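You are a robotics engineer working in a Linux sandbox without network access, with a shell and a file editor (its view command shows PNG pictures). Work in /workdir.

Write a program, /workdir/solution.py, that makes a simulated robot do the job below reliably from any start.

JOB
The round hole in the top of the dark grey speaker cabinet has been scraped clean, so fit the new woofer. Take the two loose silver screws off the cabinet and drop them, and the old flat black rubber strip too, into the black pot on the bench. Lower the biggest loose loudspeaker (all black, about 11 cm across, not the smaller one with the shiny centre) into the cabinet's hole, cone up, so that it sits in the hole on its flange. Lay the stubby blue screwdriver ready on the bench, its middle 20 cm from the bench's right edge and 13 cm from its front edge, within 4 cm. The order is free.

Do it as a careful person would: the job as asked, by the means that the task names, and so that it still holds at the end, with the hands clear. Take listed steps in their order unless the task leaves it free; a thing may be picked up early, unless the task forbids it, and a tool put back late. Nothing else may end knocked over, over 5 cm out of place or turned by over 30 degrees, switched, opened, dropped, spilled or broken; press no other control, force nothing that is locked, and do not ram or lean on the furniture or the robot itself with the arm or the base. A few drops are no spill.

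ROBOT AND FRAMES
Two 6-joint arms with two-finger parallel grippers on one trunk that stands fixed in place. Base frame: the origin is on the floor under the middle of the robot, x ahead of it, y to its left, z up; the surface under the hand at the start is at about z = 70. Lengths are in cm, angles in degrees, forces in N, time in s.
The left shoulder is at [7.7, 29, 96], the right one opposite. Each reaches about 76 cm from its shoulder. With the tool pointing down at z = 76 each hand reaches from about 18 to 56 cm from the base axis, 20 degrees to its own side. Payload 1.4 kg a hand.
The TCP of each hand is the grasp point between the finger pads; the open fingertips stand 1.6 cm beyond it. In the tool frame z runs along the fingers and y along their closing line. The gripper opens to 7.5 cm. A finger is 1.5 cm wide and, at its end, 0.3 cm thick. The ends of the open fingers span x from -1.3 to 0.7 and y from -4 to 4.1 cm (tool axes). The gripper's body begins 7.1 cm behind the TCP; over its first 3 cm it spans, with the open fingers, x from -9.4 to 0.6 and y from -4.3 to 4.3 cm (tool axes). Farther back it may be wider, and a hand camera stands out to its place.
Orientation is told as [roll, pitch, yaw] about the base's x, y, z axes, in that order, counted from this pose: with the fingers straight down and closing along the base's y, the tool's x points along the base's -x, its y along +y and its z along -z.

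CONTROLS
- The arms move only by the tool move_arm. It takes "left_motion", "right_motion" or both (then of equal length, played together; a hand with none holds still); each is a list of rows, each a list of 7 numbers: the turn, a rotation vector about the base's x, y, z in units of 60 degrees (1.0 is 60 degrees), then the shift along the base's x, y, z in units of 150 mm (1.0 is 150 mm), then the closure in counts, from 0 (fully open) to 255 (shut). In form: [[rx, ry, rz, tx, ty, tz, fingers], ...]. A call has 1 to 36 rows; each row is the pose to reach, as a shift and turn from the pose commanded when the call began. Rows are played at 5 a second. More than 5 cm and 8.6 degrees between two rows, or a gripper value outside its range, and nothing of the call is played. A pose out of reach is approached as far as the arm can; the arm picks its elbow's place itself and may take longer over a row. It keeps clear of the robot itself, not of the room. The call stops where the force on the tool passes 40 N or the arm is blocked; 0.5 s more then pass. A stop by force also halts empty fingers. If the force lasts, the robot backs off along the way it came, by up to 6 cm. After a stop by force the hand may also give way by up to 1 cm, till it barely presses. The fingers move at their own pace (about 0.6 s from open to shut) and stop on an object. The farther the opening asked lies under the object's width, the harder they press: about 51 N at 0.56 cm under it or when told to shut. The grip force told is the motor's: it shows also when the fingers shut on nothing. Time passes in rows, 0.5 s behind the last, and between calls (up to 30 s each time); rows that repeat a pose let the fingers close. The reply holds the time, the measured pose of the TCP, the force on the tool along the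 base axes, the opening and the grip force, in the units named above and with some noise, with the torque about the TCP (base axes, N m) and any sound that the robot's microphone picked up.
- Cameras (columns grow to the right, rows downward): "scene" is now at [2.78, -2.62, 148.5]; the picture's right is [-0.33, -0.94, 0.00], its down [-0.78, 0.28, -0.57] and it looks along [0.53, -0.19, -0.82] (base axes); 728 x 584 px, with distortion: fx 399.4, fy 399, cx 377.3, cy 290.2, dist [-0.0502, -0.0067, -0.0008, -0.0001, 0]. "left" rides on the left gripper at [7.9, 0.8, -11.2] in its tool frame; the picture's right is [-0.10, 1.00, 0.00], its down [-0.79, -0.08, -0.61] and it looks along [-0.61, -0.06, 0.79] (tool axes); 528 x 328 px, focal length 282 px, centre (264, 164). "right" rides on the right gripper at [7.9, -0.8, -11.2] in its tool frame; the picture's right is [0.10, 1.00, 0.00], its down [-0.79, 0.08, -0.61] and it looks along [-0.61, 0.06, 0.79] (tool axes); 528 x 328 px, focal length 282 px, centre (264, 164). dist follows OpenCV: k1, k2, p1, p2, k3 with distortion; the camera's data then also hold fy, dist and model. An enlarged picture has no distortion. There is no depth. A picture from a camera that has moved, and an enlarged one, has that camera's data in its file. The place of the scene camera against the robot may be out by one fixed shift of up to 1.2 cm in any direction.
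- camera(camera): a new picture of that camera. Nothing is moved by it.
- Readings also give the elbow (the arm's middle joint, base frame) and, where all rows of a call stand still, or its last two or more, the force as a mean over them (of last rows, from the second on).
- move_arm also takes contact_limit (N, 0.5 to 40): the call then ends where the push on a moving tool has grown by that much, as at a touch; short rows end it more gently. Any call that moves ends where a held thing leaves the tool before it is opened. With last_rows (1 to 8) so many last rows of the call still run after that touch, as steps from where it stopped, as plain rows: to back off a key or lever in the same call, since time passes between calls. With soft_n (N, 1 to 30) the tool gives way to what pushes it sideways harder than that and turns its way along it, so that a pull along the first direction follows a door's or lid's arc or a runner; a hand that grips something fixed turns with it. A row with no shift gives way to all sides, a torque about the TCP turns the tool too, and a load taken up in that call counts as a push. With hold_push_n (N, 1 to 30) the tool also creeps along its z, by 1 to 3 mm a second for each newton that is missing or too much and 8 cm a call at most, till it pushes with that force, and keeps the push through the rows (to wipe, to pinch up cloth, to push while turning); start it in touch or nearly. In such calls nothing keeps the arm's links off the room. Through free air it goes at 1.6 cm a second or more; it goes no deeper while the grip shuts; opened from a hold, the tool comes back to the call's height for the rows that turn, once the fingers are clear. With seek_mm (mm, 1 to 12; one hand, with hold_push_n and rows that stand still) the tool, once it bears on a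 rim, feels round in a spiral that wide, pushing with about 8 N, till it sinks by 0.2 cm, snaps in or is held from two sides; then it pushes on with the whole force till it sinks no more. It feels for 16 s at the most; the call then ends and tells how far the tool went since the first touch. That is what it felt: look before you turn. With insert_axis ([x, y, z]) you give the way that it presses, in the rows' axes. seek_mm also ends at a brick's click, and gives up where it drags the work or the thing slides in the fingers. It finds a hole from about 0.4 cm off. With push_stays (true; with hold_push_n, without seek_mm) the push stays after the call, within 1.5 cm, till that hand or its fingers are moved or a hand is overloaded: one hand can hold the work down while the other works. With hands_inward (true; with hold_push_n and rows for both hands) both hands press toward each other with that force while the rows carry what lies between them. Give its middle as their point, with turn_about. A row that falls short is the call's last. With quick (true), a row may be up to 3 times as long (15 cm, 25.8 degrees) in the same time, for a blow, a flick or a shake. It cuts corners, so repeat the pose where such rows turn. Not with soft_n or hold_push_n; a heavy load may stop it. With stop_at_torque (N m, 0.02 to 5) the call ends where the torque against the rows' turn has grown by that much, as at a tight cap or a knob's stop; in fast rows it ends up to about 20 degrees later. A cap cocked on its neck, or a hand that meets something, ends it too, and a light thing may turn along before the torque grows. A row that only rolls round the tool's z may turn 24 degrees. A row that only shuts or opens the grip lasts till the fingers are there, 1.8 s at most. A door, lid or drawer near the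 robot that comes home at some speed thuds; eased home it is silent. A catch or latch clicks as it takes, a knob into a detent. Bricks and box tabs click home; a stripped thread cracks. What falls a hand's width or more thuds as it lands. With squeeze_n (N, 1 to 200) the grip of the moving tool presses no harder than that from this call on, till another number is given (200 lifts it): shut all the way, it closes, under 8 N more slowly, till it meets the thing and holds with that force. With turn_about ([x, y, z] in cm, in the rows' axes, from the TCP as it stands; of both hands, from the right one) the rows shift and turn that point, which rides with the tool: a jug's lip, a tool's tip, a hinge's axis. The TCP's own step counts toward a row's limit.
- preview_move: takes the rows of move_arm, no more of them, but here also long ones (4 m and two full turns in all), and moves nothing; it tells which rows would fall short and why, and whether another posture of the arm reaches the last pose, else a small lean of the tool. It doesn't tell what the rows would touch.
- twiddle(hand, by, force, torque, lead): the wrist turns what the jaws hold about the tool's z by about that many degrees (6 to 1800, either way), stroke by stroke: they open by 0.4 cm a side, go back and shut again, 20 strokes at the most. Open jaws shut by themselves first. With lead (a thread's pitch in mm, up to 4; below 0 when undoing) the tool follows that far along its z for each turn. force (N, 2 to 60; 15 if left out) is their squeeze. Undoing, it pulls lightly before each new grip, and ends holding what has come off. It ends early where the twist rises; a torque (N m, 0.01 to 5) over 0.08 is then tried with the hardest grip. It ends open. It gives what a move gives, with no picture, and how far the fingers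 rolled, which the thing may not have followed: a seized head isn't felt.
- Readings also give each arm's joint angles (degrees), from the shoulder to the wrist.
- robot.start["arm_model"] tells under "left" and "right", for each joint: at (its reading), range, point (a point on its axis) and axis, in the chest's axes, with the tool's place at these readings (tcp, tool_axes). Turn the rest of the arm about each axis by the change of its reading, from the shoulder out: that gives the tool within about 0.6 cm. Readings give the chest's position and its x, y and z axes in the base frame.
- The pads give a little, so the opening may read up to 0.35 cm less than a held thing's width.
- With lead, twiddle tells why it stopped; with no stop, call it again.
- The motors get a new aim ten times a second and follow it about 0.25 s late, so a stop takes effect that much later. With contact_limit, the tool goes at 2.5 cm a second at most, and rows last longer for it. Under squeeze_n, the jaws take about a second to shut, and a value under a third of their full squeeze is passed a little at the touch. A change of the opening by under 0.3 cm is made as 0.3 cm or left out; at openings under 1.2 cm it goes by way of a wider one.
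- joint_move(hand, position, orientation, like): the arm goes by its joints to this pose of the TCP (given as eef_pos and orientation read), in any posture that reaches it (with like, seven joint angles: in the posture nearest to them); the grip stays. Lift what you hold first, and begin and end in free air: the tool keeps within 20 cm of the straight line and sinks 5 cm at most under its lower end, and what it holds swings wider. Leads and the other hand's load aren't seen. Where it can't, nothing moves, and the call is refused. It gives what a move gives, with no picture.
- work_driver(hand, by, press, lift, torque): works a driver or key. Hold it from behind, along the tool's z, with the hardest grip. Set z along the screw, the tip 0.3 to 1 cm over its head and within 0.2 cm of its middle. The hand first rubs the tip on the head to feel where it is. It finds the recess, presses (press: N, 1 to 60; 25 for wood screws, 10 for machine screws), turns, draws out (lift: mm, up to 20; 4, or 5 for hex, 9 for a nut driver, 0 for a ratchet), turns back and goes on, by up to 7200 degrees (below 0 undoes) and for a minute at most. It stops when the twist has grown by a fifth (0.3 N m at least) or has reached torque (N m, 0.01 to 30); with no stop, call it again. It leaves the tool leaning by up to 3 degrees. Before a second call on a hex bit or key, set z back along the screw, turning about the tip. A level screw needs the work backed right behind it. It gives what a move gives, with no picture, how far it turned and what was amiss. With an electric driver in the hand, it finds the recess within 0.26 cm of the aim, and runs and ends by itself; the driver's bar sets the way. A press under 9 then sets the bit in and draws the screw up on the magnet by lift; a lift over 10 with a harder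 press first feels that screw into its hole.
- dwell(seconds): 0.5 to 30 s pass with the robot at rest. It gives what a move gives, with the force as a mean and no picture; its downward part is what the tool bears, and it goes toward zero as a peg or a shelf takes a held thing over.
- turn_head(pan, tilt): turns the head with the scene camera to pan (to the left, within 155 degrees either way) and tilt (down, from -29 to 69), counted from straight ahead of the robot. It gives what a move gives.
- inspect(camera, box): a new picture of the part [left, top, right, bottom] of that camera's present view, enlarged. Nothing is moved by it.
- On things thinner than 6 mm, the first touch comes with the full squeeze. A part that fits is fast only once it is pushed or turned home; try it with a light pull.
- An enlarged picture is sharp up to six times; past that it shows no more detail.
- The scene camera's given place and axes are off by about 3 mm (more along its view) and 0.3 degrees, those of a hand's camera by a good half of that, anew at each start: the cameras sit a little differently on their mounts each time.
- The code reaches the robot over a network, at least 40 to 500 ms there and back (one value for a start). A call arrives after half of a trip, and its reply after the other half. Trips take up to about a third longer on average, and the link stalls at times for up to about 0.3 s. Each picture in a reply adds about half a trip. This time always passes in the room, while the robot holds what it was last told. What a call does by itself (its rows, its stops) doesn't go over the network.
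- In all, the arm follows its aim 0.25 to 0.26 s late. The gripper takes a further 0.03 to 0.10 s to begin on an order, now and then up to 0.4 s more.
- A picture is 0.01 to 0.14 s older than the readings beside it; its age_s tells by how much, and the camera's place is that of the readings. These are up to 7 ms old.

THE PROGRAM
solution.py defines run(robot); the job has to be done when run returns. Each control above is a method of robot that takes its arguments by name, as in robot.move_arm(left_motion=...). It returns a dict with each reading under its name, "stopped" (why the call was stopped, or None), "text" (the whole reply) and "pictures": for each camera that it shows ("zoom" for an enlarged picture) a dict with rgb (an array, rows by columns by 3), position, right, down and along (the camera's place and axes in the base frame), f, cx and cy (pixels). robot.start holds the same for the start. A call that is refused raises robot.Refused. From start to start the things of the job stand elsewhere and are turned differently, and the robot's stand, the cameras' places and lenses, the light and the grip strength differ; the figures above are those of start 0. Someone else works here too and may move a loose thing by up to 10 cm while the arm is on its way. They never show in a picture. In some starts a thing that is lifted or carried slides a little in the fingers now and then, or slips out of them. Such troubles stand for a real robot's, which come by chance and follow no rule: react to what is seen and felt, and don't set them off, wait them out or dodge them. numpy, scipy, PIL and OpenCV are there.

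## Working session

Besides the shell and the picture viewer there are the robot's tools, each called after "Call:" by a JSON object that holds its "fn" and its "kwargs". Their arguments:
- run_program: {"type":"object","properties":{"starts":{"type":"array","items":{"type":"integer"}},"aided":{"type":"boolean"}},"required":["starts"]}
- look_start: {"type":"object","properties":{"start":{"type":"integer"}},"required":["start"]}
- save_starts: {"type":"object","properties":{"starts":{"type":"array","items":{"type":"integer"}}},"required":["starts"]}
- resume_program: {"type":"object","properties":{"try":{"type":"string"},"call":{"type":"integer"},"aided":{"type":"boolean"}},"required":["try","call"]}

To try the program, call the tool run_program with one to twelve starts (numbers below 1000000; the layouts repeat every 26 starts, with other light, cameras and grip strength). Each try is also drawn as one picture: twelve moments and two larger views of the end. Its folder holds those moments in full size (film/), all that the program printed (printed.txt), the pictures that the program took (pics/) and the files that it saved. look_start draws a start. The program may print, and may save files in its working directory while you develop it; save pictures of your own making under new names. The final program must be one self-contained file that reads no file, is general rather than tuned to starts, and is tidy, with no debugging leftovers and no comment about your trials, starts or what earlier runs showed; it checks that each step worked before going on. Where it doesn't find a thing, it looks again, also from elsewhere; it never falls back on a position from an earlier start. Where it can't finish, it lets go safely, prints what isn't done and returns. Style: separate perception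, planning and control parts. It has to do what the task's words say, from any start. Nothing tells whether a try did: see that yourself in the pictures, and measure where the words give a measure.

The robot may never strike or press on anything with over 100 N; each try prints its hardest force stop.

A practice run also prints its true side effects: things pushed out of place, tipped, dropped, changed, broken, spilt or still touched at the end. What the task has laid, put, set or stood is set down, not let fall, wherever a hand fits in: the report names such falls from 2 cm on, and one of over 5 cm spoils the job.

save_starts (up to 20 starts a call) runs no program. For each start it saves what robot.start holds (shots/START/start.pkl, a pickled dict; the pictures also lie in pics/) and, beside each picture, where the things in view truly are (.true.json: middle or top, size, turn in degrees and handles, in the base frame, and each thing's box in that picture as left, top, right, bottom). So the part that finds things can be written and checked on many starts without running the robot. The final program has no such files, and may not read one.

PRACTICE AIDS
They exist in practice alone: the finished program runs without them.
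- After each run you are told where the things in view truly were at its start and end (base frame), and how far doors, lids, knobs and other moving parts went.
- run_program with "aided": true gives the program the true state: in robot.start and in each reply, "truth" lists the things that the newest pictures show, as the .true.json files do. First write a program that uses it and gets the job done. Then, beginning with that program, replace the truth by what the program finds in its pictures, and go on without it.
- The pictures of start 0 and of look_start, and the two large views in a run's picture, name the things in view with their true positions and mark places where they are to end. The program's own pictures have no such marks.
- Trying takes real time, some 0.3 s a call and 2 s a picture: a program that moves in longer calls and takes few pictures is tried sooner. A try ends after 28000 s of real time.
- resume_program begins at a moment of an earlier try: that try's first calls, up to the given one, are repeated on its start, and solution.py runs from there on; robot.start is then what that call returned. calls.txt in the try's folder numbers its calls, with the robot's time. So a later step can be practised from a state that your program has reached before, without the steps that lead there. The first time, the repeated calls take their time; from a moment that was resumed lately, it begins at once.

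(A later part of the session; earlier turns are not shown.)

```bash
cd /workdir && cat src/1_geometry.py src/4_control.py src/5_skills.py
```

```text
"""Fit a woofer into a speaker cabinet and tidy the bench.

Lengths are in cm and angles in degrees, in the robot's base frame. The head
camera finds the things; before each grasp the hand's own camera measures them
again, so that errors in the arm's readings cancel out.

Parts: geometry, perception, planning, control, skills, the job.
"""
from contextlib import suppress
from dataclasses import dataclass, field, replace
from functools import lru_cache
from itertools import islice, product, takewhile

import cv2
import numpy as np
from scipy import ndimage
from scipy.optimize import least_squares
from scipy.spatial.transform import Rotation

# Sizes of the things.
BENCH_Z = 70.0
CABINET_Z = BENCH_Z + 16.9           # the top panel; its frame is at the hole, x along the long side
CABINET_X = (-8.15, 12.9)
CABINET_HALF_WIDTH = 8.55
CABINET_FEET = [(x, y) for x in (-6.45, 11.05) for y in (-6.85, 6.85)]
FOOT_RADIUS, FOOT_HEIGHT = 1.6, 2.6
HOLE_RING = 5.5                      # radius of the pale ring round the hole
POT_Z, POT_RING = BENCH_Z + 8.5, 5.1
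WOOFER_HEIGHT = 4.8                  # its frame is on top of the flange, x through an ear
WOOFER_RADIUS, MAGNET_RADIUS, EAR_RADIUS, EYELET_RADIUS = 5.65, 3.4, 6.65, 6.05
STRIP_LENGTH = 7.9
DRIVER_RADIUS, DRIVER_HANDLE = 1.65, -2.4   # its frame is at its middle, x toward the blade
SCREW_HEAD = 1.3                     # height of an upright screw's head

EDGES = {"front edge": 0, "right edge": 90}     # the bench's edges, with the way from each onto the bench


class Failed(Exception):
    """A step did not work out; it may be tried again."""


# --------------------------------------------------------------------------
# Geometry
# --------------------------------------------------------------------------

UP = np.array([0.0, 0.0, 1.0])


def turn(axis, degrees):
    return Rotation.from_euler(axis, degrees, degrees=True).as_matrix()


def heading(degrees):
    return np.array([np.cos(np.radians(degrees)), np.sin(np.radians(degrees)), 0.0])


def bearing(vector):
    return float(np.degrees(np.arctan2(vector[1], vector[0])))


def wrap(degrees, period=360.0):
    return (degrees + period / 2) % period - period / 2


def length(vector):
    return np.linalg.norm(vector, axis=-1)


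def unit(vector):
    return vector / length(vector)[..., None]


def at_height(point, z):
    return np.array([point[0], point[1], z], float)


def circle(radius, count):
    return radius * np.array([heading(360 * k / count) for k in range(count)])


@dataclass(frozen=True, eq=False)
class Pose:
    """A place p and the axes R (as columns) of a frame."""
    p: np.ndarray
    R: np.ndarray

    @staticmethod
    def level(point, yaw=0.0):
        return Pose(np.array(point, float), turn("z", yaw))

    @property
    def yaw(self):
        return bearing(self.R[:, 0])

    @property
    def tilt(self):
        return float(np.degrees(np.arccos(np.clip(self.R[2, 2], -1, 1))))

    def apply(self, points):
        return np.asarray(points, float) @ self.R.T + self.p

    def local(self, points):
        return (np.asarray(points, float) - self.p) @ self.R

    def __matmul__(self, other):
        return Pose(self.apply(other.p), self.R @ other.R)

    def inverse(self):
        return Pose(-self.p @ self.R, self.R.T)

    def shifted(self, shift):
        return Pose(self.p + shift, self.R)

    def moved(self, step):
        """This pose after a step: a rotation vector in degrees, then a shift."""
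        return Pose(self.p + step[3:], Rotation.from_rotvec(step[:3], degrees=True).as_matrix() @ self.R)

    def step_to(self, other):
        return np.r_[Rotation.from_matrix(other.R @ self.R.T).as_rotvec(degrees=True), other.p - self.p]


def tool_axes(azimuth, lean, roll=0.0):
    """Axes of a tool that leans from straight down toward azimuth, then rolls about its fingers."""
    return turn("z", azimuth) @ turn("y", 180 - lean) @ turn("z", roll)


@dataclass(frozen=True, eq=False)
class Block:
    """An upright box whose top is centred on frame, widened all round by radius."""
    frame: Pose
    half_size: tuple = (0.0, 0.0)
    radius: float = 0.0
    depth: float = 200.0

    def distance(self, points):
        local = self.frame.local(points)
        beyond = abs(local[..., :2]) - self.half_size
        aside = length(beyond.clip(0)) + beyond.max(-1).clip(max=0) - self.radius
        above = np.maximum(local[..., 2], -self.depth - local[..., 2])
        return np.hypot(aside.clip(0), above.clip(0)) + np.maximum(aside, above).clip(max=0)


# --------------------------------------------------------------------------
# The robot's shape and kinematics. A solid is a pair (points, radius): their
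# hull, thickened by the radius. A posture is the six joint angles: swing,
# shoulder, elbow, wrist pitch, wrist yaw, roll.
# --------------------------------------------------------------------------

SIDE = {"left": 1, "right": -1}
EYE = np.array([3.0, 0.0, 148.0])
PLATE = Block(Pose.level((4.8, 0.0, 86.2)), (12.0, 43.0), depth=5.4)     # the arms stand on it
PLATE_POINTS = PLATE.frame.apply(list(product((-12, 0, 12), np.linspace(-43, 43, 23), (0, -PLATE.depth))))
# The elbow could go straighter, but the arm then no longer follows its orders.
JOINT_LIMITS = np.array([(-148, 148), (-88, 118), (30, 175), (-88, 88), (-88, 88), (-118, 118)], float)
SHOULDER_OFFSET, UPPER_ARM, FOREARM, FOREARM_CRANK, WRIST_LINK = 2.0, 26.4, 25.22, 13.76, 7.4
WRIST = np.array([-4.4, 0.0, -16.63])      # these three in the tool frame
CAMERA = np.array([7.9, 0.0, -11.2])
FINGERTIP = np.array([0.0, 0.0, 1.6])
GRIPPER_BODY = np.array(list(product(np.linspace(-9.4, 0.6, 5), (-4.5, 0, 4.5), (-7.1, -10.0))))


def shoulder(hand):
    return np.array([6.0, 30.0 * SIDE[hand], 96.0])


def posture(hand, pose):
    """The posture for a tool pose; out of reach, the elbow comes out beyond its limit."""
    wrist = pose.apply(WRIST) - shoulder(hand)
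    swing = bearing(wrist)
    pitch, yaw, roll = Rotation.from_matrix(turn("z", -swing) @ pose.R @ turn("y", -90)).as_euler("YZX")
    out = length(wrist[:2]) - SHOULDER_OFFSET - WRIST_LINK * np.cos(pitch)
    up = wrist[2] + WRIST_LINK * np.sin(pitch)
    bend = np.arccos(np.clip((out ** 2 + up ** 2 - UPPER_ARM ** 2 - FOREARM ** 2) / (2 * UPPER_ARM * FOREARM), -1, 1))
    lift = np.arctan2(out, up) - np.arctan2(FOREARM * np.sin(bend), UPPER_ARM + FOREARM * np.cos(bend))
    return (np.degrees([0, lift, bend, pitch - lift - bend, yaw, roll])
            + (swing, 0, FOREARM_CRANK, 90 - FOREARM_CRANK, 0, 0))


def joint_margin(angles):
    return min((angles - JOINT_LIMITS[:, 0]).min(), (JOINT_LIMITS[:, 1] - angles).min())


def skeleton(hand, angles):
    """The places of the joints in a posture, and the tool's pose."""
    swing, lift, elbow, pitch, yaw, roll = angles
    slopes = np.radians([90, lift, lift + elbow - FOREARM_CRANK, lift + elbow + pitch])[:, None]
    links = np.c_[[SHOULDER_OFFSET, UPPER_ARM, FOREARM, WRIST_LINK]]
    joints = shoulder(hand) + np.cumsum(links * (np.sin(slopes) * heading(swing) + np.cos(slopes) * UP), 0)
    axes = (turn("z", swing) @ turn("YZX", (lift + elbow + pitch - 90, yaw, roll)) @ turn("y", 90))
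    return joints, Pose(joints[-1] - axes @ WRIST, axes)


@lru_cache
def finger_points(gap, side):
    """Points on the edges of one wedge-shaped finger, in the tool frame."""
    points = []
    for z in (1.6, 0.8, 0.0, -0.8, -2.0, -3.4, -4.8, -6.2):
        thickness = np.interp(-z, (-1.6, 0.8, 6.2), (0.3, 0.7, 2.6))
        for x, y in product(np.linspace(0.6, z - 2.0, 3), (0, thickness)):
            points.append((x, side * (gap / 2 + y), z))
    return np.array(points)


def finger_solids(tool, gap):
    return [(tool.apply(finger_points(gap, side)), 0.1) for side in (-1, 1)]


def arm_solids(joints, tool):
    """The gripper's body, the camera, the gripper's motor, the wrist and the forearm."""
    return [(tool.apply(GRIPPER_BODY), 0.2),
            (tool.apply([CAMERA, CAMERA - (4, 0, 1)]), 2.2),
            (tool.apply([WRIST + (0, 0, 4.5)]), 3.2),
            (np.linspace(joints[2], joints[3], 3), 4.3),
            (np.linspace(joints[1], joints[2], 6), 4.0)]
# --------------------------------------------------------------------------
# Control: moving the arms and taking pictures
# --------------------------------------------------------------------------

ROW_SHIFT, ROW_TURN, MOST_ROWS = 3.6, 7.0, 36
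EMPTY_GAP, FULL_SQUEEZE, GENTLE_SQUEEZE = 0.08, 200, 30
FRICTION_LAG = np.array([0.21, 0.62, 0.25, 0.23, 0.25, 0.27])    # by how much each joint trails its aim


class Arm:
    """One arm. Steps are reckoned from where it is, so what its soft joints sag stays made up for."""

    def __init__(self, rig, hand):
        self.rig, self.hand = rig, hand
        self.asked_gap = FULL_GAP
        self.holding = False
        self.lag = np.zeros(6)
        self.misreading = np.eye(3)     # the turn from the hand's axes as read to its true ones, where known

    @property
    def pose(self):
        readings = self.rig.readings
        return Pose(np.array(readings[self.hand + "_eef_pos"], float),
                    self.misreading @ turn("xyz", readings[self.hand + "_orientation"]) @ tool_axes(0, 0))

    @property
    def gap(self):
        return self.rig.readings[self.hand + "_finger_gap"]

    def solids(self):
        joints, _ = skeleton(self.hand, posture(self.hand, self.pose))
        return (finger_solids(self.pose, self.gap) + arm_solids(joints, self.pose)
                + [(np.array([joints[0] - 5 * UP, joints[1]]), 6.0)])

    def level(self, seen, yaw):
        """The true pose of a level thing that the hand's camera has seen; any tilt in it is the hand's own."""
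        pose = tool_at(self.pose.p, turn("z", yaw), seen.local(self.pose.p))
        self.misreading = pose.R @ seen.R.T @ self.misreading
        return pose

    def play(self, steps, **options):
        closure = 255 * (1 - self.asked_gap / FULL_GAP)
        rows = [[*map(float, step / (60, 60, 60, 15, 15, 15)), closure] for step in steps]
        stopped = self.rig.call("move_arm", **{self.hand + "_motion": rows}, **options)["stopped"]
        if self.holding and self.gap < EMPTY_GAP:
            self.holding = False
            raise Failed("it slipped out of the fingers")
        if stopped:
            raise Failed(f"the {self.hand} arm was stopped: {stopped}")

    def follow(self, path, pace=1.0):
        """Pass through the poses, easing in and out of each call."""
        path = [self.pose, *path]
        steps = np.array([here.step_to(there) for here, there in zip(path, path[1:])])
        rows = np.cumsum(np.r_[0, np.maximum(length(steps[:, :3]) / ROW_TURN, length(steps[:, 3:]) / ROW_SHIFT)])

        def pose_at(row):
            share, index = np.modf(np.interp(row, rows, np.linspace(0, len(steps) - 1e-9, len(rows))))
            return path[int(index)].moved(share * steps[int(index)])

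        stops = np.linspace(0, rows[-1], int(rows[-1] / 24) + 2)
        for first, last in zip(stops, stops[1:]):
            count = min(int(np.pi / 2 * (last - first) / pace) + 3, MOST_ROWS)
            eased = (1 - np.cos(np.linspace(0, np.pi, count + 1))) / 2
            self.lead([pose_at(row) for row in first + (last - first) * eased])

    def lead(self, poses):
        """One call from the first pose through the others, each joint aimed ahead by its friction."""
        postures = [posture(self.hand, pose) for pose in poses]
        lags = [self.lag]
        for change in np.diff(postures, axis=0):
            lags.append((lags[-1] + (2 * change).clip(-0.6, 0.6)).clip(-FRICTION_LAG, FRICTION_LAG))
        start, *aims = (skeleton(self.hand, angles + lag - self.lag)[1] for angles, lag in zip(postures, lags))
        expected = posture(self.hand, self.pose) + postures[-1] - postures[0]
        self.play([start.step_to(aim) for aim in aims])
        self.lag = (lags[-1] + expected - posture(self.hand, self.pose)).clip(-FRICTION_LAG, FRICTION_LAG)

    def shift(self, vector, pace=0.4):
        self.follow([self.pose.shifted(vector)], pace)

    def settle(self, goal, tolerance, tries=4):
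        """Work off what friction has left between the tool and goal."""
        for _ in range(tries):
            error = self.pose.step_to(goal)
            if length(error[3:]) < tolerance and length(error[:3]) < 3:
                break
            self.follow([self.pose.moved(0.7 * error)], 0.4)

    def move(self, goal, tolerance, pace=0.4, tries=4):
        self.follow([goal], pace)
        self.settle(goal, tolerance, tries)

    def touch(self):
        """Creep down till the fingers, or what they hold, rest on something."""
        self.play(np.zeros((14, 6)), hold_push_n=5, insert_axis=[0, 0, -1])

    def open(self, gap):
        self.asked_gap, self.holding = gap, False
        self.play(np.zeros((2, 6)))

    def grip(self, thickest, squeeze=FULL_SQUEEZE):
        self.asked_gap = 0.0
        self.play(np.zeros((4, 6)), squeeze_n=squeeze)
        self.holding = EMPTY_GAP <= self.gap <= thickest
        if not self.holding:
            raise Failed(f"the fingers shut to {self.gap} cm")


class Rig:
    """The robot with its arms, cameras and latest readings."""

    def __init__(self, robot):
        self.robot, self.readings = robot, dict(robot.start)
        self.arms = {hand: Arm(self, hand) for hand in SIDE}
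        self.wide_views = {}

    def call(self, control, **arguments):
        try:
            reply = getattr(self.robot, control)(**arguments)
        except self.robot.Refused as refusal:
            raise Failed(f"{control} was refused: {refusal}") from refusal
        self.readings.update(reply)
        return reply

    def turn_head(self, pan, tilt):
        if length(np.subtract(self.readings["head pan, tilt"], (pan, tilt))) > 1:
            self.call("turn_head", pan=pan, tilt=tilt)
            self.wide_views.pop("scene", None)

    def mount(self, camera):
        return self.arms[camera].pose if camera in self.arms else Pose.level((0, 0, 0))

    def view(self, camera, picture, enlarged):
        if camera in self.arms:
            arm = self.arms[camera]
            picture = picture | {axis: arm.misreading @ picture[axis] for axis in ("right", "down", "along")}
            picture["position"] = arm.pose.p + arm.misreading @ (picture["position"] - arm.pose.p)
            return View(camera, picture, arm.solids()[:3] + [(PLATE_POINTS, 0.5)], (3.0, 1.5))
        solids = [solid for arm in self.arms.values() for solid in arm.solids()]
        return View(camera, picture, solids + [(PLATE_POINTS, 1.0)], (0.3, 0.7 if enlarged else 0.01))

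    def look(self, camera):
        view = self.view(camera, self.call("camera", camera=camera)["pictures"][camera], enlarged=False)
        self.wide_views[camera] = view, self.mount(camera)
        return view

    def look_closely(self, camera, point, reach):
        """An enlarged view of what lies within reach of point."""
        if camera not in self.wide_views:
            self.look(camera)
        wide, mount = self.wide_views[camera]
        point = mount.apply(self.mount(camera).local(point))
        half = wide.size * np.clip(reach * wide.scale(point) / wide.size[1], 1 / 12, 1 / 2)
        middle = np.nan_to_num(wide.project(point)).clip(half, wide.size - half)
        box = [int(edge) for edge in (*(middle - half), *(middle + half))]
        return self.view(camera, self.call("inspect", camera=camera, box=box)["pictures"]["zoom"], enlarged=True)
# --------------------------------------------------------------------------
# Skills: getting about and looking round
# --------------------------------------------------------------------------

AHEAD = Pose.level((45, 0, BENCH_Z))
HEAD_TURNS = ((0, 54), (-35, 60), (35, 60))                     # counted from straight across the bench
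BLIND_SPOTS = np.array([(x, y + aside, BENCH_Z) for x, aside in ((26, 0), (22, 10))
                        for y in (-3, -45, -24, 18)])           # where the plate is in the head's way
ON_BENCH = {"woofer": WOOFER, "screwdriver": DRIVER, "strip": STRIP}


class Worker:
    """The robot, together with what it knows of the scene."""

    def __init__(self, robot):
        self.rig, self.scene = Rig(robot), Scene()

    def travel(self, arm, goal, pace=1.0, load=()):
        """Bring an arm to goal round whatever is in the way."""
        arm.misreading = np.eye(3)
        arm.follow(Space(arm.hand, self.scene.blocks(), arm.gap, load=load).route(arm.pose, goal), pace)

    def park(self, but=None):
        for arm in self.rig.arms.values():
            if arm is not but and length(arm.pose.p - parking(arm.hand).p) > 5:
                self.travel(arm, parking(arm.hand))

    def ready(self, hand, gap=FULL_GAP):
        """An arm with its fingers set, the other one out of its way."""
        arm = self.rig.arms[hand]
        self.park(but=arm)
        arm.open(gap)
        return arm

    def views(self):
        """Views of the bench: from the head with the arms parked, then from the hands."""
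        self.park()
        for pan, tilt in HEAD_TURNS:
            self.rig.turn_head(self.scene.bench.yaw + pan, tilt)
            yield self.rig.look("scene")
        if "cabinet" in self.scene.poses:
            for spot in BLIND_SPOTS:
                hand, pose = plan_look_down(self.scene, spot)
                if not self.rig.arms[hand].holding:
                    self.travel(self.ready(hand), pose)
                    yield self.rig.look(hand)

    def survey(self, *wanted):
        """Note where things are, from as many views as it takes to see the wanted ones. Returns the names seen."""
        seen = set(self.scene.bench.edges) - set(wanted)
        for view in self.views():
            seen |= {name for name in ("pot", "cabinet") if name not in seen and self.note(name, view)}
            if "cabinet" in self.scene.poses:
                seen |= {name for name in ON_BENCH if name not in seen and self.note(name, view)}
                seen |= {name for name in EDGES if name not in seen and self.note_edge(name, view, seen)}
            if seen.issuperset(wanted):
                return seen
        raise Failed("can't find the " + " and the ".join(set(wanted) - seen))

    def note(self, name, view):
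        if name == "pot":
            pose = find_ring(view, POT, POT_RING, AHEAD, 60)
        elif name == "cabinet":
            pose = self.find_cabinet(view)
        else:
            pose = self.find_thing(ON_BENCH[name], view)
        if pose:
            if not self.scene.poses:
                self.scene.bench.yaw = bench_yaw(view, pose.p)
            self.scene.poses[name] = Pose.level(pose.p, pose.yaw)
        return bool(pose)

    def note_edge(self, name, view, seen):
        """Where the screwdriver shows too, the edge is reckoned from it, so that the camera's error drops out."""
        bench, (middle, reach) = self.scene.bench, self.scene.edge_area(name)
        edge = find_edge(view, middle, bench.inward(name), reach)
        if edge:
            if view.camera == "scene":
                bench.yaw = wrap(edge.yaw - EDGES[name])
            driver = "screwdriver" in seen and confirm(view, DRIVER, self.scene.poses["screwdriver"].p)
            bench.edges[name] = edge.p + (self.scene.poses["screwdriver"].p - driver.p if driver else 0)
        return bool(edge)

    def find_cabinet(self, view):
        hole = find_ring(view, HOLE, HOLE_RING, AHEAD, 60)
        close = hole and self.rig.look_closely(view.camera, hole.p, 13)
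        hole = hole and fit_ring(close, hole, HOLE_RING)
        return hole and Pose.level(hole.p, cabinet_yaw(close, hole.p))

    def find_thing(self, pattern, view):
        """The pose of a thing on the bench that also stands up to a closer look, or None."""
        for rough in islice(find_on_bench(view, pattern, AHEAD.p, 50, self.scene.in_front), 3):
            pose = confirm(self.rig.look_closely(view.camera, rough.p, 10), pattern, rough.p)
            if pose:
                return Pose(at_height(pose.p, pattern.z), pose.R)
        return None
```

```bash
cd /workdir && cat src/3_planning.py; cat dev/build.sh dev/hook.py dev/x1.py dev/pic.py dev/lg.sh
```

```text
# --------------------------------------------------------------------------
# Planning: from poses of things to poses and paths of a hand
# --------------------------------------------------------------------------

SCREW_GAP, STRIP_GAP, WOOFER_GAP, DRIVER_GAP, FULL_GAP = 2.6, 3.8, 2.8, 6.4, 7.5
FINGER_CORNER = np.array([0.6, 0.0, 1.6])    # the lowest point of leaning fingers
PAST_FINGERS, BETWEEN_FINGERS = 19, 27       # lines of sight of the hand's camera, from the tool's z
CLOSE_VIEW = 23.0                            # from the hand's camera to a small thing on the bench
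SECOND_GRASP = 30.0                          # the cost of setting a thing down and taking it anew
WOOFER_SOLIDS = [(circle(EAR_RADIUS, 12), 0.5), (circle(MAGNET_RADIUS, 8) - WOOFER_HEIGHT * UP, 0.5)]


@dataclass
class Scene:
    """The bench, and the poses of the things as last seen."""
    bench: Bench = field(default_factory=Bench)
    poses: dict = field(default_factory=dict)

    def in_front(self, points, margin=1.0):
        """Which points are over the uncluttered part of the bench, in front of the cabinet."""
        return (((self.poses["cabinet"].p - points) @ heading(self.bench.yaw) > 8 + 2 * margin)
                & self.bench.holds(points, margin))

    def free_spots(self):
        """Points of the bench where there is room to set a thing down."""
        spots = np.array(list(product(range(28, 55, 4), range(-40, 41, 5), [BENCH_Z])))
        things = [block for name, block in self.blocks().items() if name in self.poses]
        return spots[self.in_front(spots, 7) & np.all([thing.distance(spots) > 9 for thing in things], axis=0)]

    def edge_area(self, edge):
        """The middle and the reach of the area in which an edge of the bench is looked for."""
        cabinet = Pose.level(self.poses["cabinet"].p, self.bench.yaw)
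        return (cabinet.apply((-45, 15, 0)), 26) if edge == "front edge" else (cabinet.apply((-25, -22, 0)), 20)

    def blocks(self):
        shapes = {"pot": ((0, 0, 0), (0, 0), POT_RING + 0.2),
                  "woofer": ((0, 0, 0), (0, 0), EAR_RADIUS),
                  "screwdriver": ((0, 0, DRIVER_RADIUS), (3.1, 0), DRIVER_RADIUS),
                  "cabinet": ((np.mean(CABINET_X), 0, 0), (np.ptp(CABINET_X) / 2, CABINET_HALF_WIDTH), 0)}
        blocks = {name: Block(self.poses[name] @ Pose.level(top), half_size, radius)
                  for name, (top, half_size, radius) in shapes.items() if name in self.poses}
        blocks["plate"] = PLATE
        blocks["trunk"] = Block(Pose.level((-2, 0, 170)), (7, 7))
        blocks["bench"] = Block(Pose.level((0, 0, BENCH_Z)), radius=200)
        if "cabinet" in self.poses:
            cabinet = self.poses["cabinet"]
            for x, y in CABINET_FEET:
                blocks["foot", x, y] = Block(cabinet @ Pose.level((x, y, FOOT_HEIGHT)), radius=FOOT_RADIUS)
            back = at_height(cabinet.p + 42 * heading(self.bench.yaw), BENCH_Z + 10)
            blocks["back of the bench"] = Block(Pose.level(back, self.bench.yaw), (50, 100))
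        return blocks


@dataclass
class Space:
    """The room that an arm has. Its fingers and load may come near the blocks named in touching."""
    hand: str
    blocks: dict
    gap: float
    touching: tuple = ()
    load: tuple = ()

    def clearances(self, angles):
        """How far the arm, and the fingers with their load, are from the nearest block."""
        joints, tool = skeleton(self.hand, angles)
        fingers = finger_solids(tool, self.gap) + [(tool.apply(points), radius) for points, radius in self.load]
        least = []
        for solids, ignored in ((arm_solids(joints, tool), ()), (fingers, self.touching)):
            points = np.vstack([points for points, _ in solids])
            radii = np.concatenate([np.full(len(points), radius) for points, radius in solids])
            least.append(min((block.distance(points) - radii).min()
                             for name, block in self.blocks.items() if name not in ignored))
        return np.array(least)

    def strain(self, *poses):
        """A cost that grows as the poses come near joint limits and obstacles; infinite beyond them."""
        postures = list(takewhile(lambda angles: joint_margin(angles) > 2, (posture(self.hand, pose) for pose in poses)))
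        if len(postures) < len(poses):
            return np.inf
        margin = min(map(joint_margin, postures))
        arm, fingers = np.min([self.clearances(angles) for angles in postures], axis=0)
        return 10 / min(margin, 20) + 4 / min(arm, 4) + 0.7 / min(fingers, 2) if min(arm, fingers) > 0.1 else np.inf

    def taking(self, view, *poses):
        """The strain of a look with the fingers wide open, or of the poses that follow, whichever is more."""
        strain = self.strain(*poses)
        return max(strain, replace(self, gap=FULL_GAP).strain(view)) if np.isfinite(strain) else strain

    def burden(self, angles):
        """A cost that grows once the load is so far out that it bends the wrist's soft joint too much."""
        joints, tool = skeleton(self.hand, angles)
        lever = (tool.apply(self.load[0][0].mean(0)) - joints[2]) @ heading(angles[0])
        return max(0, lever - 19) ** 2 / 8

    def route(self, start, goal):
        """Tool poses from start to goal, straight in the joints or by way of one other posture.

        A load is kept as level as can be.
        """
        ends = np.array([posture(self.hand, start), posture(self.hand, goal)])
        first, last = map(self.clearances, ends)
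        detours = np.random.default_rng(0).normal(0, 1, (150, 6)) * np.linspace(0, 45, 150)[:, None] * (1, 1, 1, 1, 1, 0)
        best, least = None, np.inf
        for via in (ends.mean(0) + detours).clip(*(JOINT_LIMITS + (6, -6)).T):
            cost = length(ends - via).sum() / 100
            if cost < least:
                postures = np.vstack([np.linspace(ends[0], via, 10)[:-1], np.linspace(via, ends[1], 10)])
                path = [skeleton(self.hand, angles)[1] for angles in postures]
                if self.load:
                    path = [unrolled(pose) for pose in path]
                    postures = [posture(self.hand, pose) for pose in path]
                    cost += (3 * max(abs(pose.R[2, 2]) for pose in path) + max(0, -min(map(joint_margin, postures)))
                             + max(map(self.burden, postures)) / 40 + max(pose.p[2] for pose in path) / 25)
                for angles, pose in zip(postures, path):
                    wanted = np.minimum(first + 0.3 * length(pose.p - start.p), last + 0.3 * length(pose.p - goal.p))
                    if cost < least:
                        cost += np.sum((wanted.clip(max=4.5) - self.clearances(angles)).clip(0) ** 2)
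                if cost < least:
                    best, least = path, cost
        return best[1:-1] + [goal]


def cheapest(options, what):
    """The plan of least cost among (cost, plan) pairs."""
    cost, plan = min(options, key=lambda option: option[0], default=(np.inf, None))
    if not np.isfinite(cost):
        raise Failed(f"no way to {what}")
    return plan


def tool_at(point, axes, tool_point=FINGERTIP):
    """The tool pose that brings one of its points to point."""
    return Pose(point - axes @ tool_point, axes)


def viewing(point, axes, distance, sight=BETWEEN_FINGERS):
    return tool_at(point, axes, CAMERA + distance * turn("y", -sight) @ UP)


def unrolled(pose):
    """The pose rolled about the fingers till its x is level."""
    return pose @ Pose.level((0, 0, 0), wrap(bearing((pose.R[2, 1], -pose.R[2, 0])), 180))


def backed_off(pose, distance):
    return pose.shifted(-distance * pose.R[:, 2])


def parking(hand):
    return Pose(np.array([15.0, 52.0 * SIDE[hand], 104.0]), tool_axes(68 * SIDE[hand], 22))


def facing(hand, point):
    return bearing(point - shoulder(hand))


def plan_showing(scene, hand, pose, load):
    """The pose with the whole arm swung just so far that it does not hide its load from the head."""
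    def options():
        for swing in range(-20, 81, 10):
            swung = Pose.level(shoulder(hand), -SIDE[hand] * swing) @ pose.shifted(-shoulder(hand))
            joints, _ = skeleton(hand, posture(hand, swung))
            forearm = np.vstack([np.linspace(joints[1], joints[2], 8), joints[3]]) - EYE
            sights = unit(swung.apply(load[0][0]) - EYE)
            hidden = np.mean(length(np.cross(forearm[:, None], sights)).min(0) < 6)
            yield Space(hand, scene.blocks(), 0.0, load=load).strain(swung) + abs(swing) / 10 + 50 * hidden, swung

    return cheapest(options(), "show it to the camera")


def plan_overlook(scene, hand, point, azimuth, distance):
    """A pose from which the hand's camera looks at point as steeply as the arm allows."""
    space = Space(hand, scene.blocks(), SCREW_GAP)
    poses = {lean: viewing(point, tool_axes(azimuth, lean), distance, PAST_FINGERS) for lean in range(20, 65, 5)}
    return cheapest(((space.strain(pose) + lean / 20, pose) for lean, pose in poses.items()), "look closely")


def plan_look_down(scene, point):
    """A hand, and a pose from which its camera looks down at point, the picture's long side along x."""
    def options():
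        for hand, azimuth, lean, distance in product(SIDE, range(0, 360, 15), (-15, 0), (26, 32)):
            pose = viewing(point, tool_axes(azimuth, lean), distance)
            cost = Space(hand, scene.blocks(), FULL_GAP).strain(pose) + lean / 15 - distance / 6 - 2 * abs(pose.R[0, 1])
            yield cost, (hand, pose)

    return cheapest(options(), "look at the bench")


def screw_grasp(screw, axes):
    """Fingers on both sides of the head, their corner just above the ground."""
    if screw.upright:
        return tool_at(screw.head + 0.45 * at_height(axes[:, 2], 0) - 1.05 * UP, axes, FINGER_CORNER)
    return tool_at(screw.head, axes, FINGER_CORNER - (0.35, 0, 0.3))


def screw_view(head, axes):
    """A pose just before the grasp from which the hand's camera sees the screw against what it stands on."""
    pose = viewing(head, axes, 16.5, PAST_FINGERS)
    return pose.shifted(max(0, head[2] + 6 - pose.apply(CAMERA)[2]) * UP)


def screw_options(scene, screw, others):
    """Costs of the hands and their axes for taking a screw."""
    blocks = scene.blocks() | {other: Block(Pose.level(other.head), radius=0.4) for other in others}
    for hand in SIDE:
        dropping, space = drop_cost(scene, hand), Space(hand, blocks, SCREW_GAP, ("cabinet", "bench"))
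        for skew, lean in product(range(-40, 41, 10), range(2, 71, 3)):
            grasp = screw_grasp(screw, tool_axes(facing(hand, screw.head) + skew, lean))
            strain = space.strain(grasp, grasp.shifted(2 * UP), screw_view(screw.head, grasp.R))
            yield dropping + strain + lean / 15 + abs(skew) / 50, (hand, grasp.R)


def strip_options(scene, strip):
    """Costs of the hands and their poses in the strip's frame. Shutting fingers turn a skew strip straight."""
    for hand in SIDE:
        dropping, space = drop_cost(scene, hand), Space(hand, scene.blocks(), STRIP_GAP, ("bench",))
        for end, skew, lean, along in product((0, 180), (-30, 0, 30), range(-30, 31, 10), (-2, 0, 2)):
            grip = tool_at(np.array([along, 0, 0]), tool_axes(end + skew, lean))
            grasp = strip @ grip
            strain = space.taking(viewing(strip.p, grasp.R, CLOSE_VIEW), grasp)
            yield dropping + strain + abs(lean + 10) / 20 + abs(along) + abs(skew) / 12, (hand, grip)


def over_pot(pot, axes):
    return tool_at(pot.p + 7 * UP - 6 * at_height(axes[:, 2], 0), axes)


def drop_options(scene, hand, best_lean=30):
    """Costs and tool axes for letting something go in the pot's mouth."""
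    pot, space = scene.poses["pot"], Space(hand, scene.blocks(), 2.0, ("pot",))
    for skew, lean in product(range(-45, 46, 15), range(20, 51, 5)):
        axes = tool_axes(facing(hand, pot.p) + skew, lean)
        strain = space.strain(over_pot(pot, axes), tool_at(pot.p - 2 * UP, axes))
        yield strain + abs(lean - best_lean) / 20 + abs(skew) / 100, axes


def drop_cost(scene, hand):
    return min(cost for cost, _ in drop_options(scene, hand)) + length(scene.poses["pot"].p - shoulder(hand)) / 20


def ear_grip(ear, skew, lean, roll):
    """The tool in the woofer's frame, one finger above an ear and one below."""
    return tool_at(WOOFER_RADIUS * heading(ear) - 0.12 * UP, tool_axes(ear + 180 + skew, lean, roll), (-0.3, 0, 0.7))


def woofer_in_hand(skew, roll, droop=4):
    """The woofer in the tool's frame, once the fingers have drawn its flange flat between them."""
    return ear_grip(0, skew, 90 + droop, roll).inverse().shifted(0.35 * UP)


def woofer_load(skew, roll):
    return tuple((woofer_in_hand(skew, roll).apply(points), radius) for points, radius in WOOFER_SOLIDS)


def woofer_view(woofer, grasp):
    """A pose behind and above the grasp from which the hand's camera sees the whole flange."""
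    dip = Rotation.from_rotvec(30 * unit(np.cross(UP, grasp.R[:, 2])), degrees=True).as_matrix()
    return viewing(woofer.p, dip @ grasp.R, 30, 25)


def seating_options(scene, hand, skew, roll):
    """Costs and tool poses that hold the woofer in the hole, its far side on the panel."""
    cabinet = scene.poses["cabinet"]
    space = Space(hand, scene.blocks(), 1.0, ("cabinet", "woofer"))
    loaded = replace(space, load=woofer_load(skew, roll))
    for azimuth, lean in product(range(-120, 121, 5), (80, 84, 88)):
        seat = tool_at(cabinet.p + 0.9 * UP, tool_axes(azimuth, lean, roll), woofer_in_hand(skew, roll).p)
        strain = space.strain(seat, seat.shifted(10 * UP), backed_off(seat, 3))
        if np.isfinite(strain):
            yield strain + loaded.burden(posture(hand, seat)) + (88 - lean) / 10, seat


def coming_from(start, hand, options):
    """The options, each dearer by how far the joints have to turn from start."""
    return [(cost + length(posture(hand, pose) - posture(hand, start)) / 100, pose) for cost, pose in options]


def woofer_options(scene, woofer):
    """Costs of the ways to pinch the woofer; very dear where the hand can't go on to seat it."""
    for hand, skew, roll in product(SIDE, range(-30, 31, 10), (-90, 90)):
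        space, seats = Space(hand, scene.blocks(), WOOFER_GAP, ("woofer",)), None
        for ear, lean, slant in product(range(0, 360, 90), range(50, 81, 5), (0, 0.4)):
            grip, lift = ear_grip(ear, skew, lean, roll), UP + slant * heading(0)
            grasp = woofer @ grip
            strain = space.taking(woofer_view(woofer, grasp), grasp, backed_off(grasp, 3),
                                  grasp.shifted(5 * lift), grasp.shifted(10 * lift))
            if np.isfinite(strain):
                seats = list(seating_options(scene, hand, skew, roll)) if seats is None else seats
                seating = min((cost for cost, _ in coming_from(grasp, hand, seats)), default=SECOND_GRASP)
                yield (seating + strain + ((80 - lean) / 15) ** 2 + (skew / 20) ** 2 + 5 * slant,
                       (hand, grip, skew, roll, lift))


def laying_options(space, thing, grip, spot):
    """Costs and poses at spot for a thing that was taken, with grip, from the pose thing."""
    for spin in range(-180, 180, 15):
        pose = Pose.level(at_height(spot, thing.p[2]), thing.yaw + spin)
        yield space.strain(pose @ grip, (pose @ grip).shifted(6 * UP), backed_off(pose @ grip, 3)) + abs(spin) / 400, pose


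def screwdriver_options(scene, screwdriver, goal):
    """Costs of the hands and their poses in the screwdriver's frame, for taking it and laying it at goal."""
    for hand, end, lean, cant in product(SIDE, (0, 180), range(-30, 31, 15), range(-20, 21, 10)):
        grip = tool_at(np.array([DRIVER_HANDLE, 0, 0]), turn("x", cant) @ tool_axes(end, lean), (-0.3, 0, 0.7))
        grasp = screwdriver @ grip
        space = Space(hand, scene.blocks(), DRIVER_GAP, ("bench", "screwdriver"))
        cost = space.taking(viewing(screwdriver.p, grasp.R, CLOSE_VIEW), grasp) + abs(lean + 5) / 50 + abs(cant) / 20
        if np.isfinite(cost):
            yield cost + min(cost for cost, _ in laying_options(space, screwdriver, grip, goal)), (hand, grip)
#!/bin/bash
# build.sh [hook.py] : joins the parts; with a hook, appends it for development; ONLY="Strip," picks steps
cd /workdir; python3 - "$@" <<'Q'
import glob,sys,os
s='\n\n'.join(open(f).read() for f in sorted(glob.glob('src/[0-9]*.py')))
open('dev/main.py','w').write(s)
if sys.argv[1:]: s=s.replace('        yield Pose(weight.sum(0)','        _S.append(scores[k, i, j]); yield Pose(weight.sum(0)')
if os.environ.get('ONLY'): s=s.replace('(Screws, Strip, Woofer, Screwdriver)','('+os.environ['ONLY']+')')
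open('solution.py','w').write(s+''.join('\n\n'+open(f).read() for f in sys.argv[1:]))
Q
# ---- development hook
import sys as _sys, functools as _ft, time as _time
_sys.path.insert(0,'/workdir/dev')
np.set_printoptions(precision=2,suppress=True,linewidth=200)
_log=open('log.txt','w'); _n=[0]; _T={}; _rig=[None]
def _p(*a): print(*a,file=_log,flush=True)
def _f(x):
    if isinstance(x,Pose): return f'<{x.p} y{x.yaw:.0f} t{x.tilt:.1f}>'
    if isinstance(x,Pattern): return [k for k,v in globals().items() if isinstance(v,Pattern) and v.probes is x.probes][0]
    if isinstance(x,View): return x.camera
    if isinstance(x,Screw): return f'S{x.head}{x.upright}'
    if isinstance(x,list) and len(x)>6: return _f(x[len(x)//2])
    if isinstance(x,(list,tuple)): return '('+' '.join(map(_f,x))+')'
    if isinstance(x,np.ndarray) and x.shape==(3,3): return f'az{bearing(x[:,2]):.0f}/{np.degrees(np.arccos(np.clip(-x[2,2],-1,1))):.0f}'
    if isinstance(x,float): return f'{x:.2f}'
    return str(x) if x is None or isinstance(x,(str,int,np.ndarray,np.bool_)) else '.'
def _wrap(f,name):
    @_ft.wraps(f)
    def g(*a,**k):
        if name.startswith('Worker'): _p('##',name)
        try: r=f(*a,**k)
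        except Failed as e: _p('  !!',name,e); raise
        if hasattr(r,'__next__') and not name.startswith('Worker'): _S.clear(); r=list(r); _p('  ',name,_f(a[1]),'->',len(r),_f(r[:3]),np.array(_S[:3])); return iter(r)
        if not name.startswith('Worker'): _p('  ',name,_f(a),'->',_f(r))
        return r
    return g
for _k in list(globals()):
    if _k.startswith(('plan_','find_','sight_','screws_on')) or _k in('fit_ring','fit_woofer','bench_yaw','confirm'): globals()[_k]=_wrap(globals()[_k],_k)
for _C in (Step,IntoPot,Screws,Strip,Woofer,Screwdriver):
  for _k,_v in list(vars(_C).items()):
    if _k in('done','take','put','let_go','set_down','release'): setattr(_C,_k,_wrap(_v,'Worker.'+_C.__name__+'.'+_k))
_fin=Step.finish
def _finish(self):
    r=_fin(self); b=self.scene.bench
    _p('#### FINISHED',self.name,r,self.rig.readings['time_s'],'goal',b.point(DRIVER_PLACE) if len(b.edges)==2 else None,'yaw',b.yaw); return r
Step.finish=_finish
_S=[]
_ch=cheapest
def cheapest(o,what):
    o=list(o); _p('   plan',what,_f(min(o,key=lambda x:x[0],default=None))); return _ch(o,what)
_run=run
def run(robot):
    try: _run(robot)
    except SystemExit: print('CUT')
_call=Rig.call
def _c(self,control,**a):
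    if _n[0]>420: raise SystemExit
    _rig[0]=self; _n[0]+=1; r=_call(self,control,**a)
    if control=='move_arm':
        h='left' if 'left_motion' in a else 'right'; P=self.arms[h].pose; m=a[h+'_motion']
        _p(f'   [{_n[0]}] {h[0]} {len(m)}r',np.array(m[-1][3:6])*15,'->',P.p,_f(P.R),'F',r[h+'_ft_force'],'gap',r[h+'_finger_gap'],r['stopped'] or '',*[k for k in a if 'motion' not in k],*[l for l in r['text'].split('\n') if 'sound' in l.lower()])
    else:
        _p(f'   [{_n[0]}]',control,a.get('camera',''))
        for t in r.get('truth') or []:
            if any(w in t['name'] for w in('screw','strip','four-inch','pot','subwoofer')) and 'centre' in t:
                v=(t['centre'],t.get('yaw'),t.get('tilt'))
                if v not in _T.setdefault(t['name'],[v]): _p('       TRUE',t['name'],*v)
                _T[t['name']].append(v)
    return r
Rig.call=_c
def _run(robot):
    w=Worker(robot); S=Screws(w); rig=w.rig
    def truths(): return [np.array(t['centre']) for t in rig.readings['truth'] if t['name']=='old screw']
    rng=np.random.default_rng(int(abs(robot.start['left_eef_pos'][0]*1000+robot.start['right_eef_pos'][1]*100)))
    for k in range(2):
        S.done(); S.loose=[s for s in S.loose if s.upright and w.scene.poses['cabinet'].local(s.head)[0]<7.5]; S.take(); arm=S.arm; cab=w.scene.poses['cabinet']
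        if k==0:
            arm.move(tool_at(cab.apply((8.5,2.5,4)),arm.pose.R),.5); arm.move(tool_at(cab.apply((8.5,2.5,1.5)),arm.pose.R),.5); arm.open(2.5); arm.shift(6*UP); w.park()
            rig.look_closely('scene',cab.p,13); _p('DATA cab',truths())
            w.travel(arm,plan_overlook(w.scene,arm.hand,cab.apply((4,2,0)),-25,28)); rig.look_closely(arm.hand,cab.p,11); _p('DATA cabhand',truths())
        else:
            arm.shift(np.array([-8,4,-rng.uniform(0,12)])); arm.open(2.5); w.park()
            p=at_height(cab.p+(-18,12,0),70); rig.look_closely('scene',p,14); T=[t for t in truths() if t[2]<76]; _p('DATA bench',T)
            if T:
                h,pose=plan_look_down(w.scene,T[0]); w.travel(w.ready(h),pose); rig.look_closely(h,T[0],5); _p('DATA benchhand',truths())
import sys,glob,re,os
# pic.py run call... -> picture files of these calls
d='/workdir/runs/'+sys.argv[1]
calls=[int(n) for n in re.findall(r'^   \[(\d+)\] (?:camera|inspect)',open(d+'/log.txt').read(),re.M)]
pics=sorted((f for f in glob.glob(d+'/pics/*.png') if not os.path.basename(f).startswith('000')),key=lambda f:int(os.path.basename(f).split('_')[0]))
assert len(calls)==len(pics),(len(calls),len(pics))
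print(*[pics[calls.index(int(c))] for c in sys.argv[2:]])
#!/bin/bash
# lg.sh run_dir pattern nth lines
awk -v p="$2" -v n="${3:-1}" '$0~p{c++} c>=n' /workdir/runs/$1/log.txt | grep -v "\] camera\|\] inspect\|turn_head" | head -${4:-30} | sed 's/  */ /g; s/\[ /[/g; s/ \]/]/g' | cut -c1-${5:-170}
```

```bash
cd /workdir && cat dev/mont.py dev/rep.py dev/lib.py dev/sub.py; for s in 78 79 81 83; do echo == $s; grep -B3 DATA runs/027_start$s/log.txt | grep "inspect\|DATA" | cut -c1-120; done
```

```text
import sys,cv2,numpy as np
# mont.py out cols width gamma files...
out,cols,w,g=sys.argv[1],int(sys.argv[2]),int(sys.argv[3]),float(sys.argv[4])
ims=[]
for f in sys.argv[5:]:
    i=cv2.imread(f); i=cv2.resize(i,(w,int(i.shape[0]*w/i.shape[1])),interpolation=cv2.INTER_AREA if w<i.shape[1] else cv2.INTER_CUBIC)
    i=(255*(i/255.)**g).astype(np.uint8)
    cv2.putText(i,f.replace('runs/','').replace('pics/','')[-34:],(4,14),0,.45,(0,255,255),1); ims.append(i)
while len(ims)%cols: ims.append(np.zeros((2,w,3),np.uint8))
rows=[]
for k in range(0,len(ims),cols):
    r=ims[k:k+cols]; h=max(i.shape[0] for i in r)
    rows.append(np.hstack([np.pad(i,((0,h-i.shape[0]),(0,0),(0,0))) for i in r]))
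cv2.imwrite(out,np.vstack(rows))
import sys,glob,re; sys.path.insert(0,'/workdir/dev')
import numpy as np
from truth import full
np.set_printoptions(precision=1,suppress=True)
for d in sorted(glob.glob(f'/workdir/runs/{sys.argv[1]}_*'),key=lambda d:int(d.split('start')[1])):
    s=int(d.split('start')[1]); F=full(s); L=open(d+'/log.txt').read()
    g=re.findall(r'goal \[(.*?)\]',L); calls=re.findall(r'^   \[(\d+)\]',L,re.M)[-1]
    seq=''.join({'Screws':'s','Strip':'t','Woofer':'W','Screwdriver':'D'}[x] for x in re.findall(r'## Worker\.(\w+)\.take',L))
    print(s,f'L{s%26}',calls,seq,'true goal',F['goal'][:2],'est',g and (np.array(g[-1].split(),float)-F['goal'])[:2],'hole',F['hole'][:2])
import numpy as np, cv2, pickle, json
from scipy.spatial.transform import Rotation as Rot
R0=np.diag([-1.,1,-1])
def rv(v): return Rot.from_rotvec(v).as_matrix()
def rz(d): return rv([0,0,np.radians(d)])
def ry(d): return rv([0,np.radians(d),0])
def rx(d): return rv([np.radians(d),0,0])
def unit(v): v=np.asarray(v,float); return v/np.linalg.norm(v)
def rpy2R(o): return Rot.from_euler('xyz',o,degrees=True).as_matrix()@R0
def R2rpy(R): return Rot.from_matrix(R@R0.T).as_euler('xyz',degrees=True)
def tool(az,lean,roll=0):
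    "fingers lean from straight down toward azimuth az; roll about the tool's z"
    return rz(az)@ry(-lean)@R0@rz(roll)
class Kin:
    def __init__(s,m,chest=(0,0,96.)):
        s.at=np.array(m['at']); s.rng=np.array(m['range']); s.pt=np.array(m['point'])+chest; s.ax=np.array(m['axis'])
        s.tcp=np.array(m['tcp'])+chest; s.R=np.array(m['tool_axes']).T
    def fk(s,q,full=False):
        R=np.eye(3); t=np.zeros(3); P=[];A=[]
        for i in range(7):
            P.append(R@s.pt[i]+t); A.append(R@s.ax[i])
            Q=rv(s.ax[i]*np.radians(q[i]-s.at[i])); t=t+R@(s.pt[i]-Q@s.pt[i]); R=R@Q
        if full: return R@s.tcp+t,R@s.R,np.array(P),np.array(A)
        return R@s.tcp+t,R@s.R
    def ik(s,p,R,q=None,n=60):
        q=np.array(s.at if q is None else q,float)
        for _ in range(n):
            x,Q,P,A=s.fk(q,True)
            e=np.r_[p-x,20*Rot.from_matrix(R@Q.T).as_rotvec()]
            if np.linalg.norm(e)<1e-2: break
            J=np.vstack([np.cross(A,x-P).T,20*A.T])
            d=np.degrees(np.linalg.solve(J.T@J+.5*np.eye(7),J.T@e))
            q=np.clip(q+d*min(1,20/abs(d).max()),s.rng[:,0],s.rng[:,1])
        return q,np.linalg.norm(e)
def proj(p,X):
    d=np.asarray(X,float)-p['position']; z=d@p['along']
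    x,y=(d@p['right'])/z,(d@p['down'])/z
    if 'dist' in p:
        k1,k2,p1,p2,k3=p['dist']; r=x*x+y*y; k=1+k1*r+k2*r*r+k3*r**3
        x,y=x*k+2*p1*x*y+p2*(r+2*x*x),y*k+p1*(r+2*y*y)+2*p2*x*y
    return np.stack([p['cx']+p['f']*x,p['cy']+p.get('fy',p['f'])*y],-1)
def ray(p,uv):
    uv=np.asarray(uv,float); K=np.array([[p['f'],0,p['cx']],[0,p.get('fy',p['f']),p['cy']],[0,0,1]])
    n=cv2.undistortPoints(uv.reshape(-1,1,2),K,np.array(p.get('dist',np.zeros(5)),float)).reshape(uv.shape)
    return n[...,:1]*p['right']+n[...,1:]*p['down']+p['along']
def onz(p,uv,z):
    d=ray(p,uv); return p['position']+d*((z-p['position'][2])/d[...,2:])
def load(f):
    p={k:(np.array(v) if isinstance(v,list) else v) for k,v in json.load(open(f[:-4]+'.json')).items()}
    p['rgb']=cv2.imread(f)[...,::-1].copy(); return p
class Bot:
    def __init__(s,robot):
        s.r=robot; s.last=robot.start; s.T={}
        am=robot.start.get('arm_model') or pickle.load(open('/workdir/shots/0/start.pkl','rb'))['arm_model']
        s.kin={h:Kin(am[h]) for h in am}
        s.grip={h:(255 if s.last[h+'_grasp_force']>3 else max(0,255*(1-s.last[h+'_finger_gap']/7.5))) for h in am}
        s.note(robot.start)
    def note(s,r):
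        if 'left_eef_pos' in r: s.last=r
        for t in r.get('truth',[]) or []: s.T[t['name']]=t
        return r
    def pose(s,h): return np.array(s.last[h+'_eef_pos']),rpy2R(s.last[h+'_orientation'])
    def show(s,h,tag=''):
        r=s.last; print(tag,h,'t',r['time_s'],r[h+'_eef_pos'],r[h+'_orientation'],'F',r[h+'_ft_force'],'T',r[h+'_torque'],'gap',r[h+'_finger_gap'],r[h+'_grasp_force'],'q',r[h+'_joint angles'],r['stopped'] or '')
    def rows(s,h,poses,step=4.,turn=7.5):
        p0,Q0=s.pose(h); a,A=p0,Q0; out=[]
        for b,B in poses:
            b=np.array(b,float); w=Rot.from_matrix(B@A.T).as_rotvec()
            n=int(max(1,np.ceil(np.linalg.norm(b-a)/step),np.ceil(np.degrees(np.linalg.norm(w))/turn)))
            for k in range(1,n+1):
                out.append([*(np.degrees(Rot.from_matrix(rv(w*k/n)@A@Q0.T).as_rotvec())/60),*((a+(b-a)*k/n-p0)/15),s.grip[h]])
            a,A=b,B
        return [[float(x) for x in r] for r in out]
    def go(s,h,p=None,R=None,gap=None,step=4.,turn=7.5,hold=0,tag='go',**kw):
        if gap is not None: s.grip[h]=float(np.clip(255*(1-gap/7.5),0,255))
        p=s.pose(h)[0] if p is None else p; R=s.pose(h)[1] if R is None else R
        while True:
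            rows=s.rows(h,[(p,R)],step,turn); rows+=rows[-1:]*hold
            r=s.note(s.r.move_arm(**{h+'_motion':rows[:36]},**kw))
            if len(rows)<=36 or r['stopped']: break
        if tag: s.show(h,tag+str(np.round(p,2)))
        return r
    def cam(s,c):
        r=s.note(s.r.camera(camera=c)); return r['pictures'][c]
    def zoom(s,c,pic,X,w):
        u,v=proj(pic,X); H,W=pic['rgb'].shape[:2]; hh=w*H/W
        u=np.clip(u,w,W-w); v=np.clip(v,hh,H-hh)
        return s.note(s.r.inspect(camera=c,box=[int(u-w),int(v-hh),int(u+w),int(v+hh)]))['pictures']['zoom']
LIM=np.array([[-148,173],[-88,118],[2,175],[-88,88],[2,178],[-118,118.]])
def aik(h,p,R):
    "joint angles (six) and the least margin to a limit in degrees"
    s=1 if h=='left' else -1
    W=np.asarray(p,float)-16.63*R[:,2]-4.4*R[:,0]-[6,30*s,96]
    az=np.arctan2(W[1],W[0]); e=np.array([np.cos(az),np.sin(az),0]); n=np.array([-e[1],e[0],0])
    z=R[:,2]; psi=np.arcsin(np.clip(z@n,-1,1)); phi=np.arctan2(-z[2],z@e)
    up=np.sin(phi)*e+[0,0,np.cos(phi)]
    roll=np.arctan2(np.cross(-up,R[:,0])@z,-up@R[:,0])
    a,b=W@e-2-7.4*np.cos(phi),W[2]+7.4*np.sin(phi); D=np.hypot(a,b); L1,L2=26.4,np.hypot(24.5,6)
    c=(D*D-L1*L1-L2*L2)/(2*L1*L2); over=max(0,D-51.55)
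    bend=np.arccos(np.clip(c,-1,1))
    q2=np.arctan2(a,b)-np.arctan2(L2*np.sin(bend),L1+L2*np.cos(bend))
    q4=bend+np.arctan2(6,24.5)
    q=np.degrees([-s*az,q2,q4,phi-q2-q4+np.pi/2,np.pi/2+s*psi,-s*roll])
    m=min((q-LIM[:,0]).min(),(LIM[:,1]-q).min(),np.degrees(bend))
    return q,(m if over==0 else -over*10)
import glob
def sub(f,*pairs):
    f=glob.glob(f'/workdir/src/{f}*.py')[0] if len(str(f))<3 else f
    s=open(f).read()
    for a,b in pairs:
        assert s.count(a)==1,(f,a[:60],s.count(a)); s=s.replace(a,b)
    open(f,'w').write(s)
def put(f,start,new):
    "replace the top-level (or same-indent) definition beginning with start"
    import re
    f=glob.glob(f'/workdir/src/{f}*.py')[0]; s=open(f).read(); assert s.count('\n'+start)==1,(f,start,s.count('\n'+start))
    i=s.index('\n'+start)+1; ind=len(start)-len(start.lstrip())
    m=re.compile(r'\n\n+(?= {0,%d}\S)'%ind).search(s,i); j=m.start() if m else len(s.rstrip())
    open(f,'w').write(s[:i]+new.strip('\n')+s[j:])
== 78
   [38] inspect scene
DATA cab [array([68.2, -0.6, 87.1]), array([61.2, -1.8, 87.6])]
   [40] inspect left
DATA cabhand [array([68.2, -0.6, 87.1]), array([61.2, -1.8, 87.6])]
   [68] inspect scene
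DATA bench [array([44.3,  3.8, 70.2])]
   [71] inspect left
DATA benchhand [array([68.2, -0.6, 87.1]), array([44.3,  3.8, 70.2])]
== 79
   [39] inspect scene
DATA cab [array([64.3, -1.2, 87.1]), array([56.2, -1.8, 87.6])]
   [41] inspect left
DATA cabhand [array([64.3, -1.2, 87.1]), array([56.2, -1.8, 87.6])]
   [68] inspect scene
DATA bench [array([38. ,  3.6, 70.2])]
   [71] inspect left
DATA benchhand [array([64.3, -1.2, 87.1]), array([38. ,  3.6, 70.2])]
== 81
   [38] inspect scene
DATA cab [array([68.3,  4.8, 87.6]), array([61.3,  3.3, 87.6])]
   [40] inspect left
DATA cabhand [array([68.3,  4.8, 87.6]), array([61.3,  3.3, 87.6])]
   [62] inspect scene
DATA bench [array([48.6, 13.1, 70.2])]
   [65] inspect left
DATA benchhand [array([68.3,  4.8, 87.6]), array([48.6, 13.1, 70.2])]
== 83
   [39] inspect scene
DATA cab [array([72.6,  4.8, 87.1]), array([66.2,  3.2, 87.6])]
   [41] inspect left
DATA cabhand [array([72.6,  4.8, 87.1]), array([66.2,  3.2, 87.6])]
   [65] inspect scene
DATA bench [array([47.9,  8.1, 70.2])]
   [68] inspect left
DATA benchhand [array([72.6,  4.8, 87.1]), array([47.9,  8.1, 70.2])]
```

```bash
cd /workdir && python3 dev/mont.py /tmp/m.png 4 480 0.8 $(python3 dev/pic.py 027_start78 38 40 68 71) $(python3 dev/pic.py 027_start79 39 41 68 71) $(python3 dev/pic.py 027_start81 38 40 62 65) $(python3 dev/pic.py 027_start83 39 41 65 68)
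```

```text
(no output)
```

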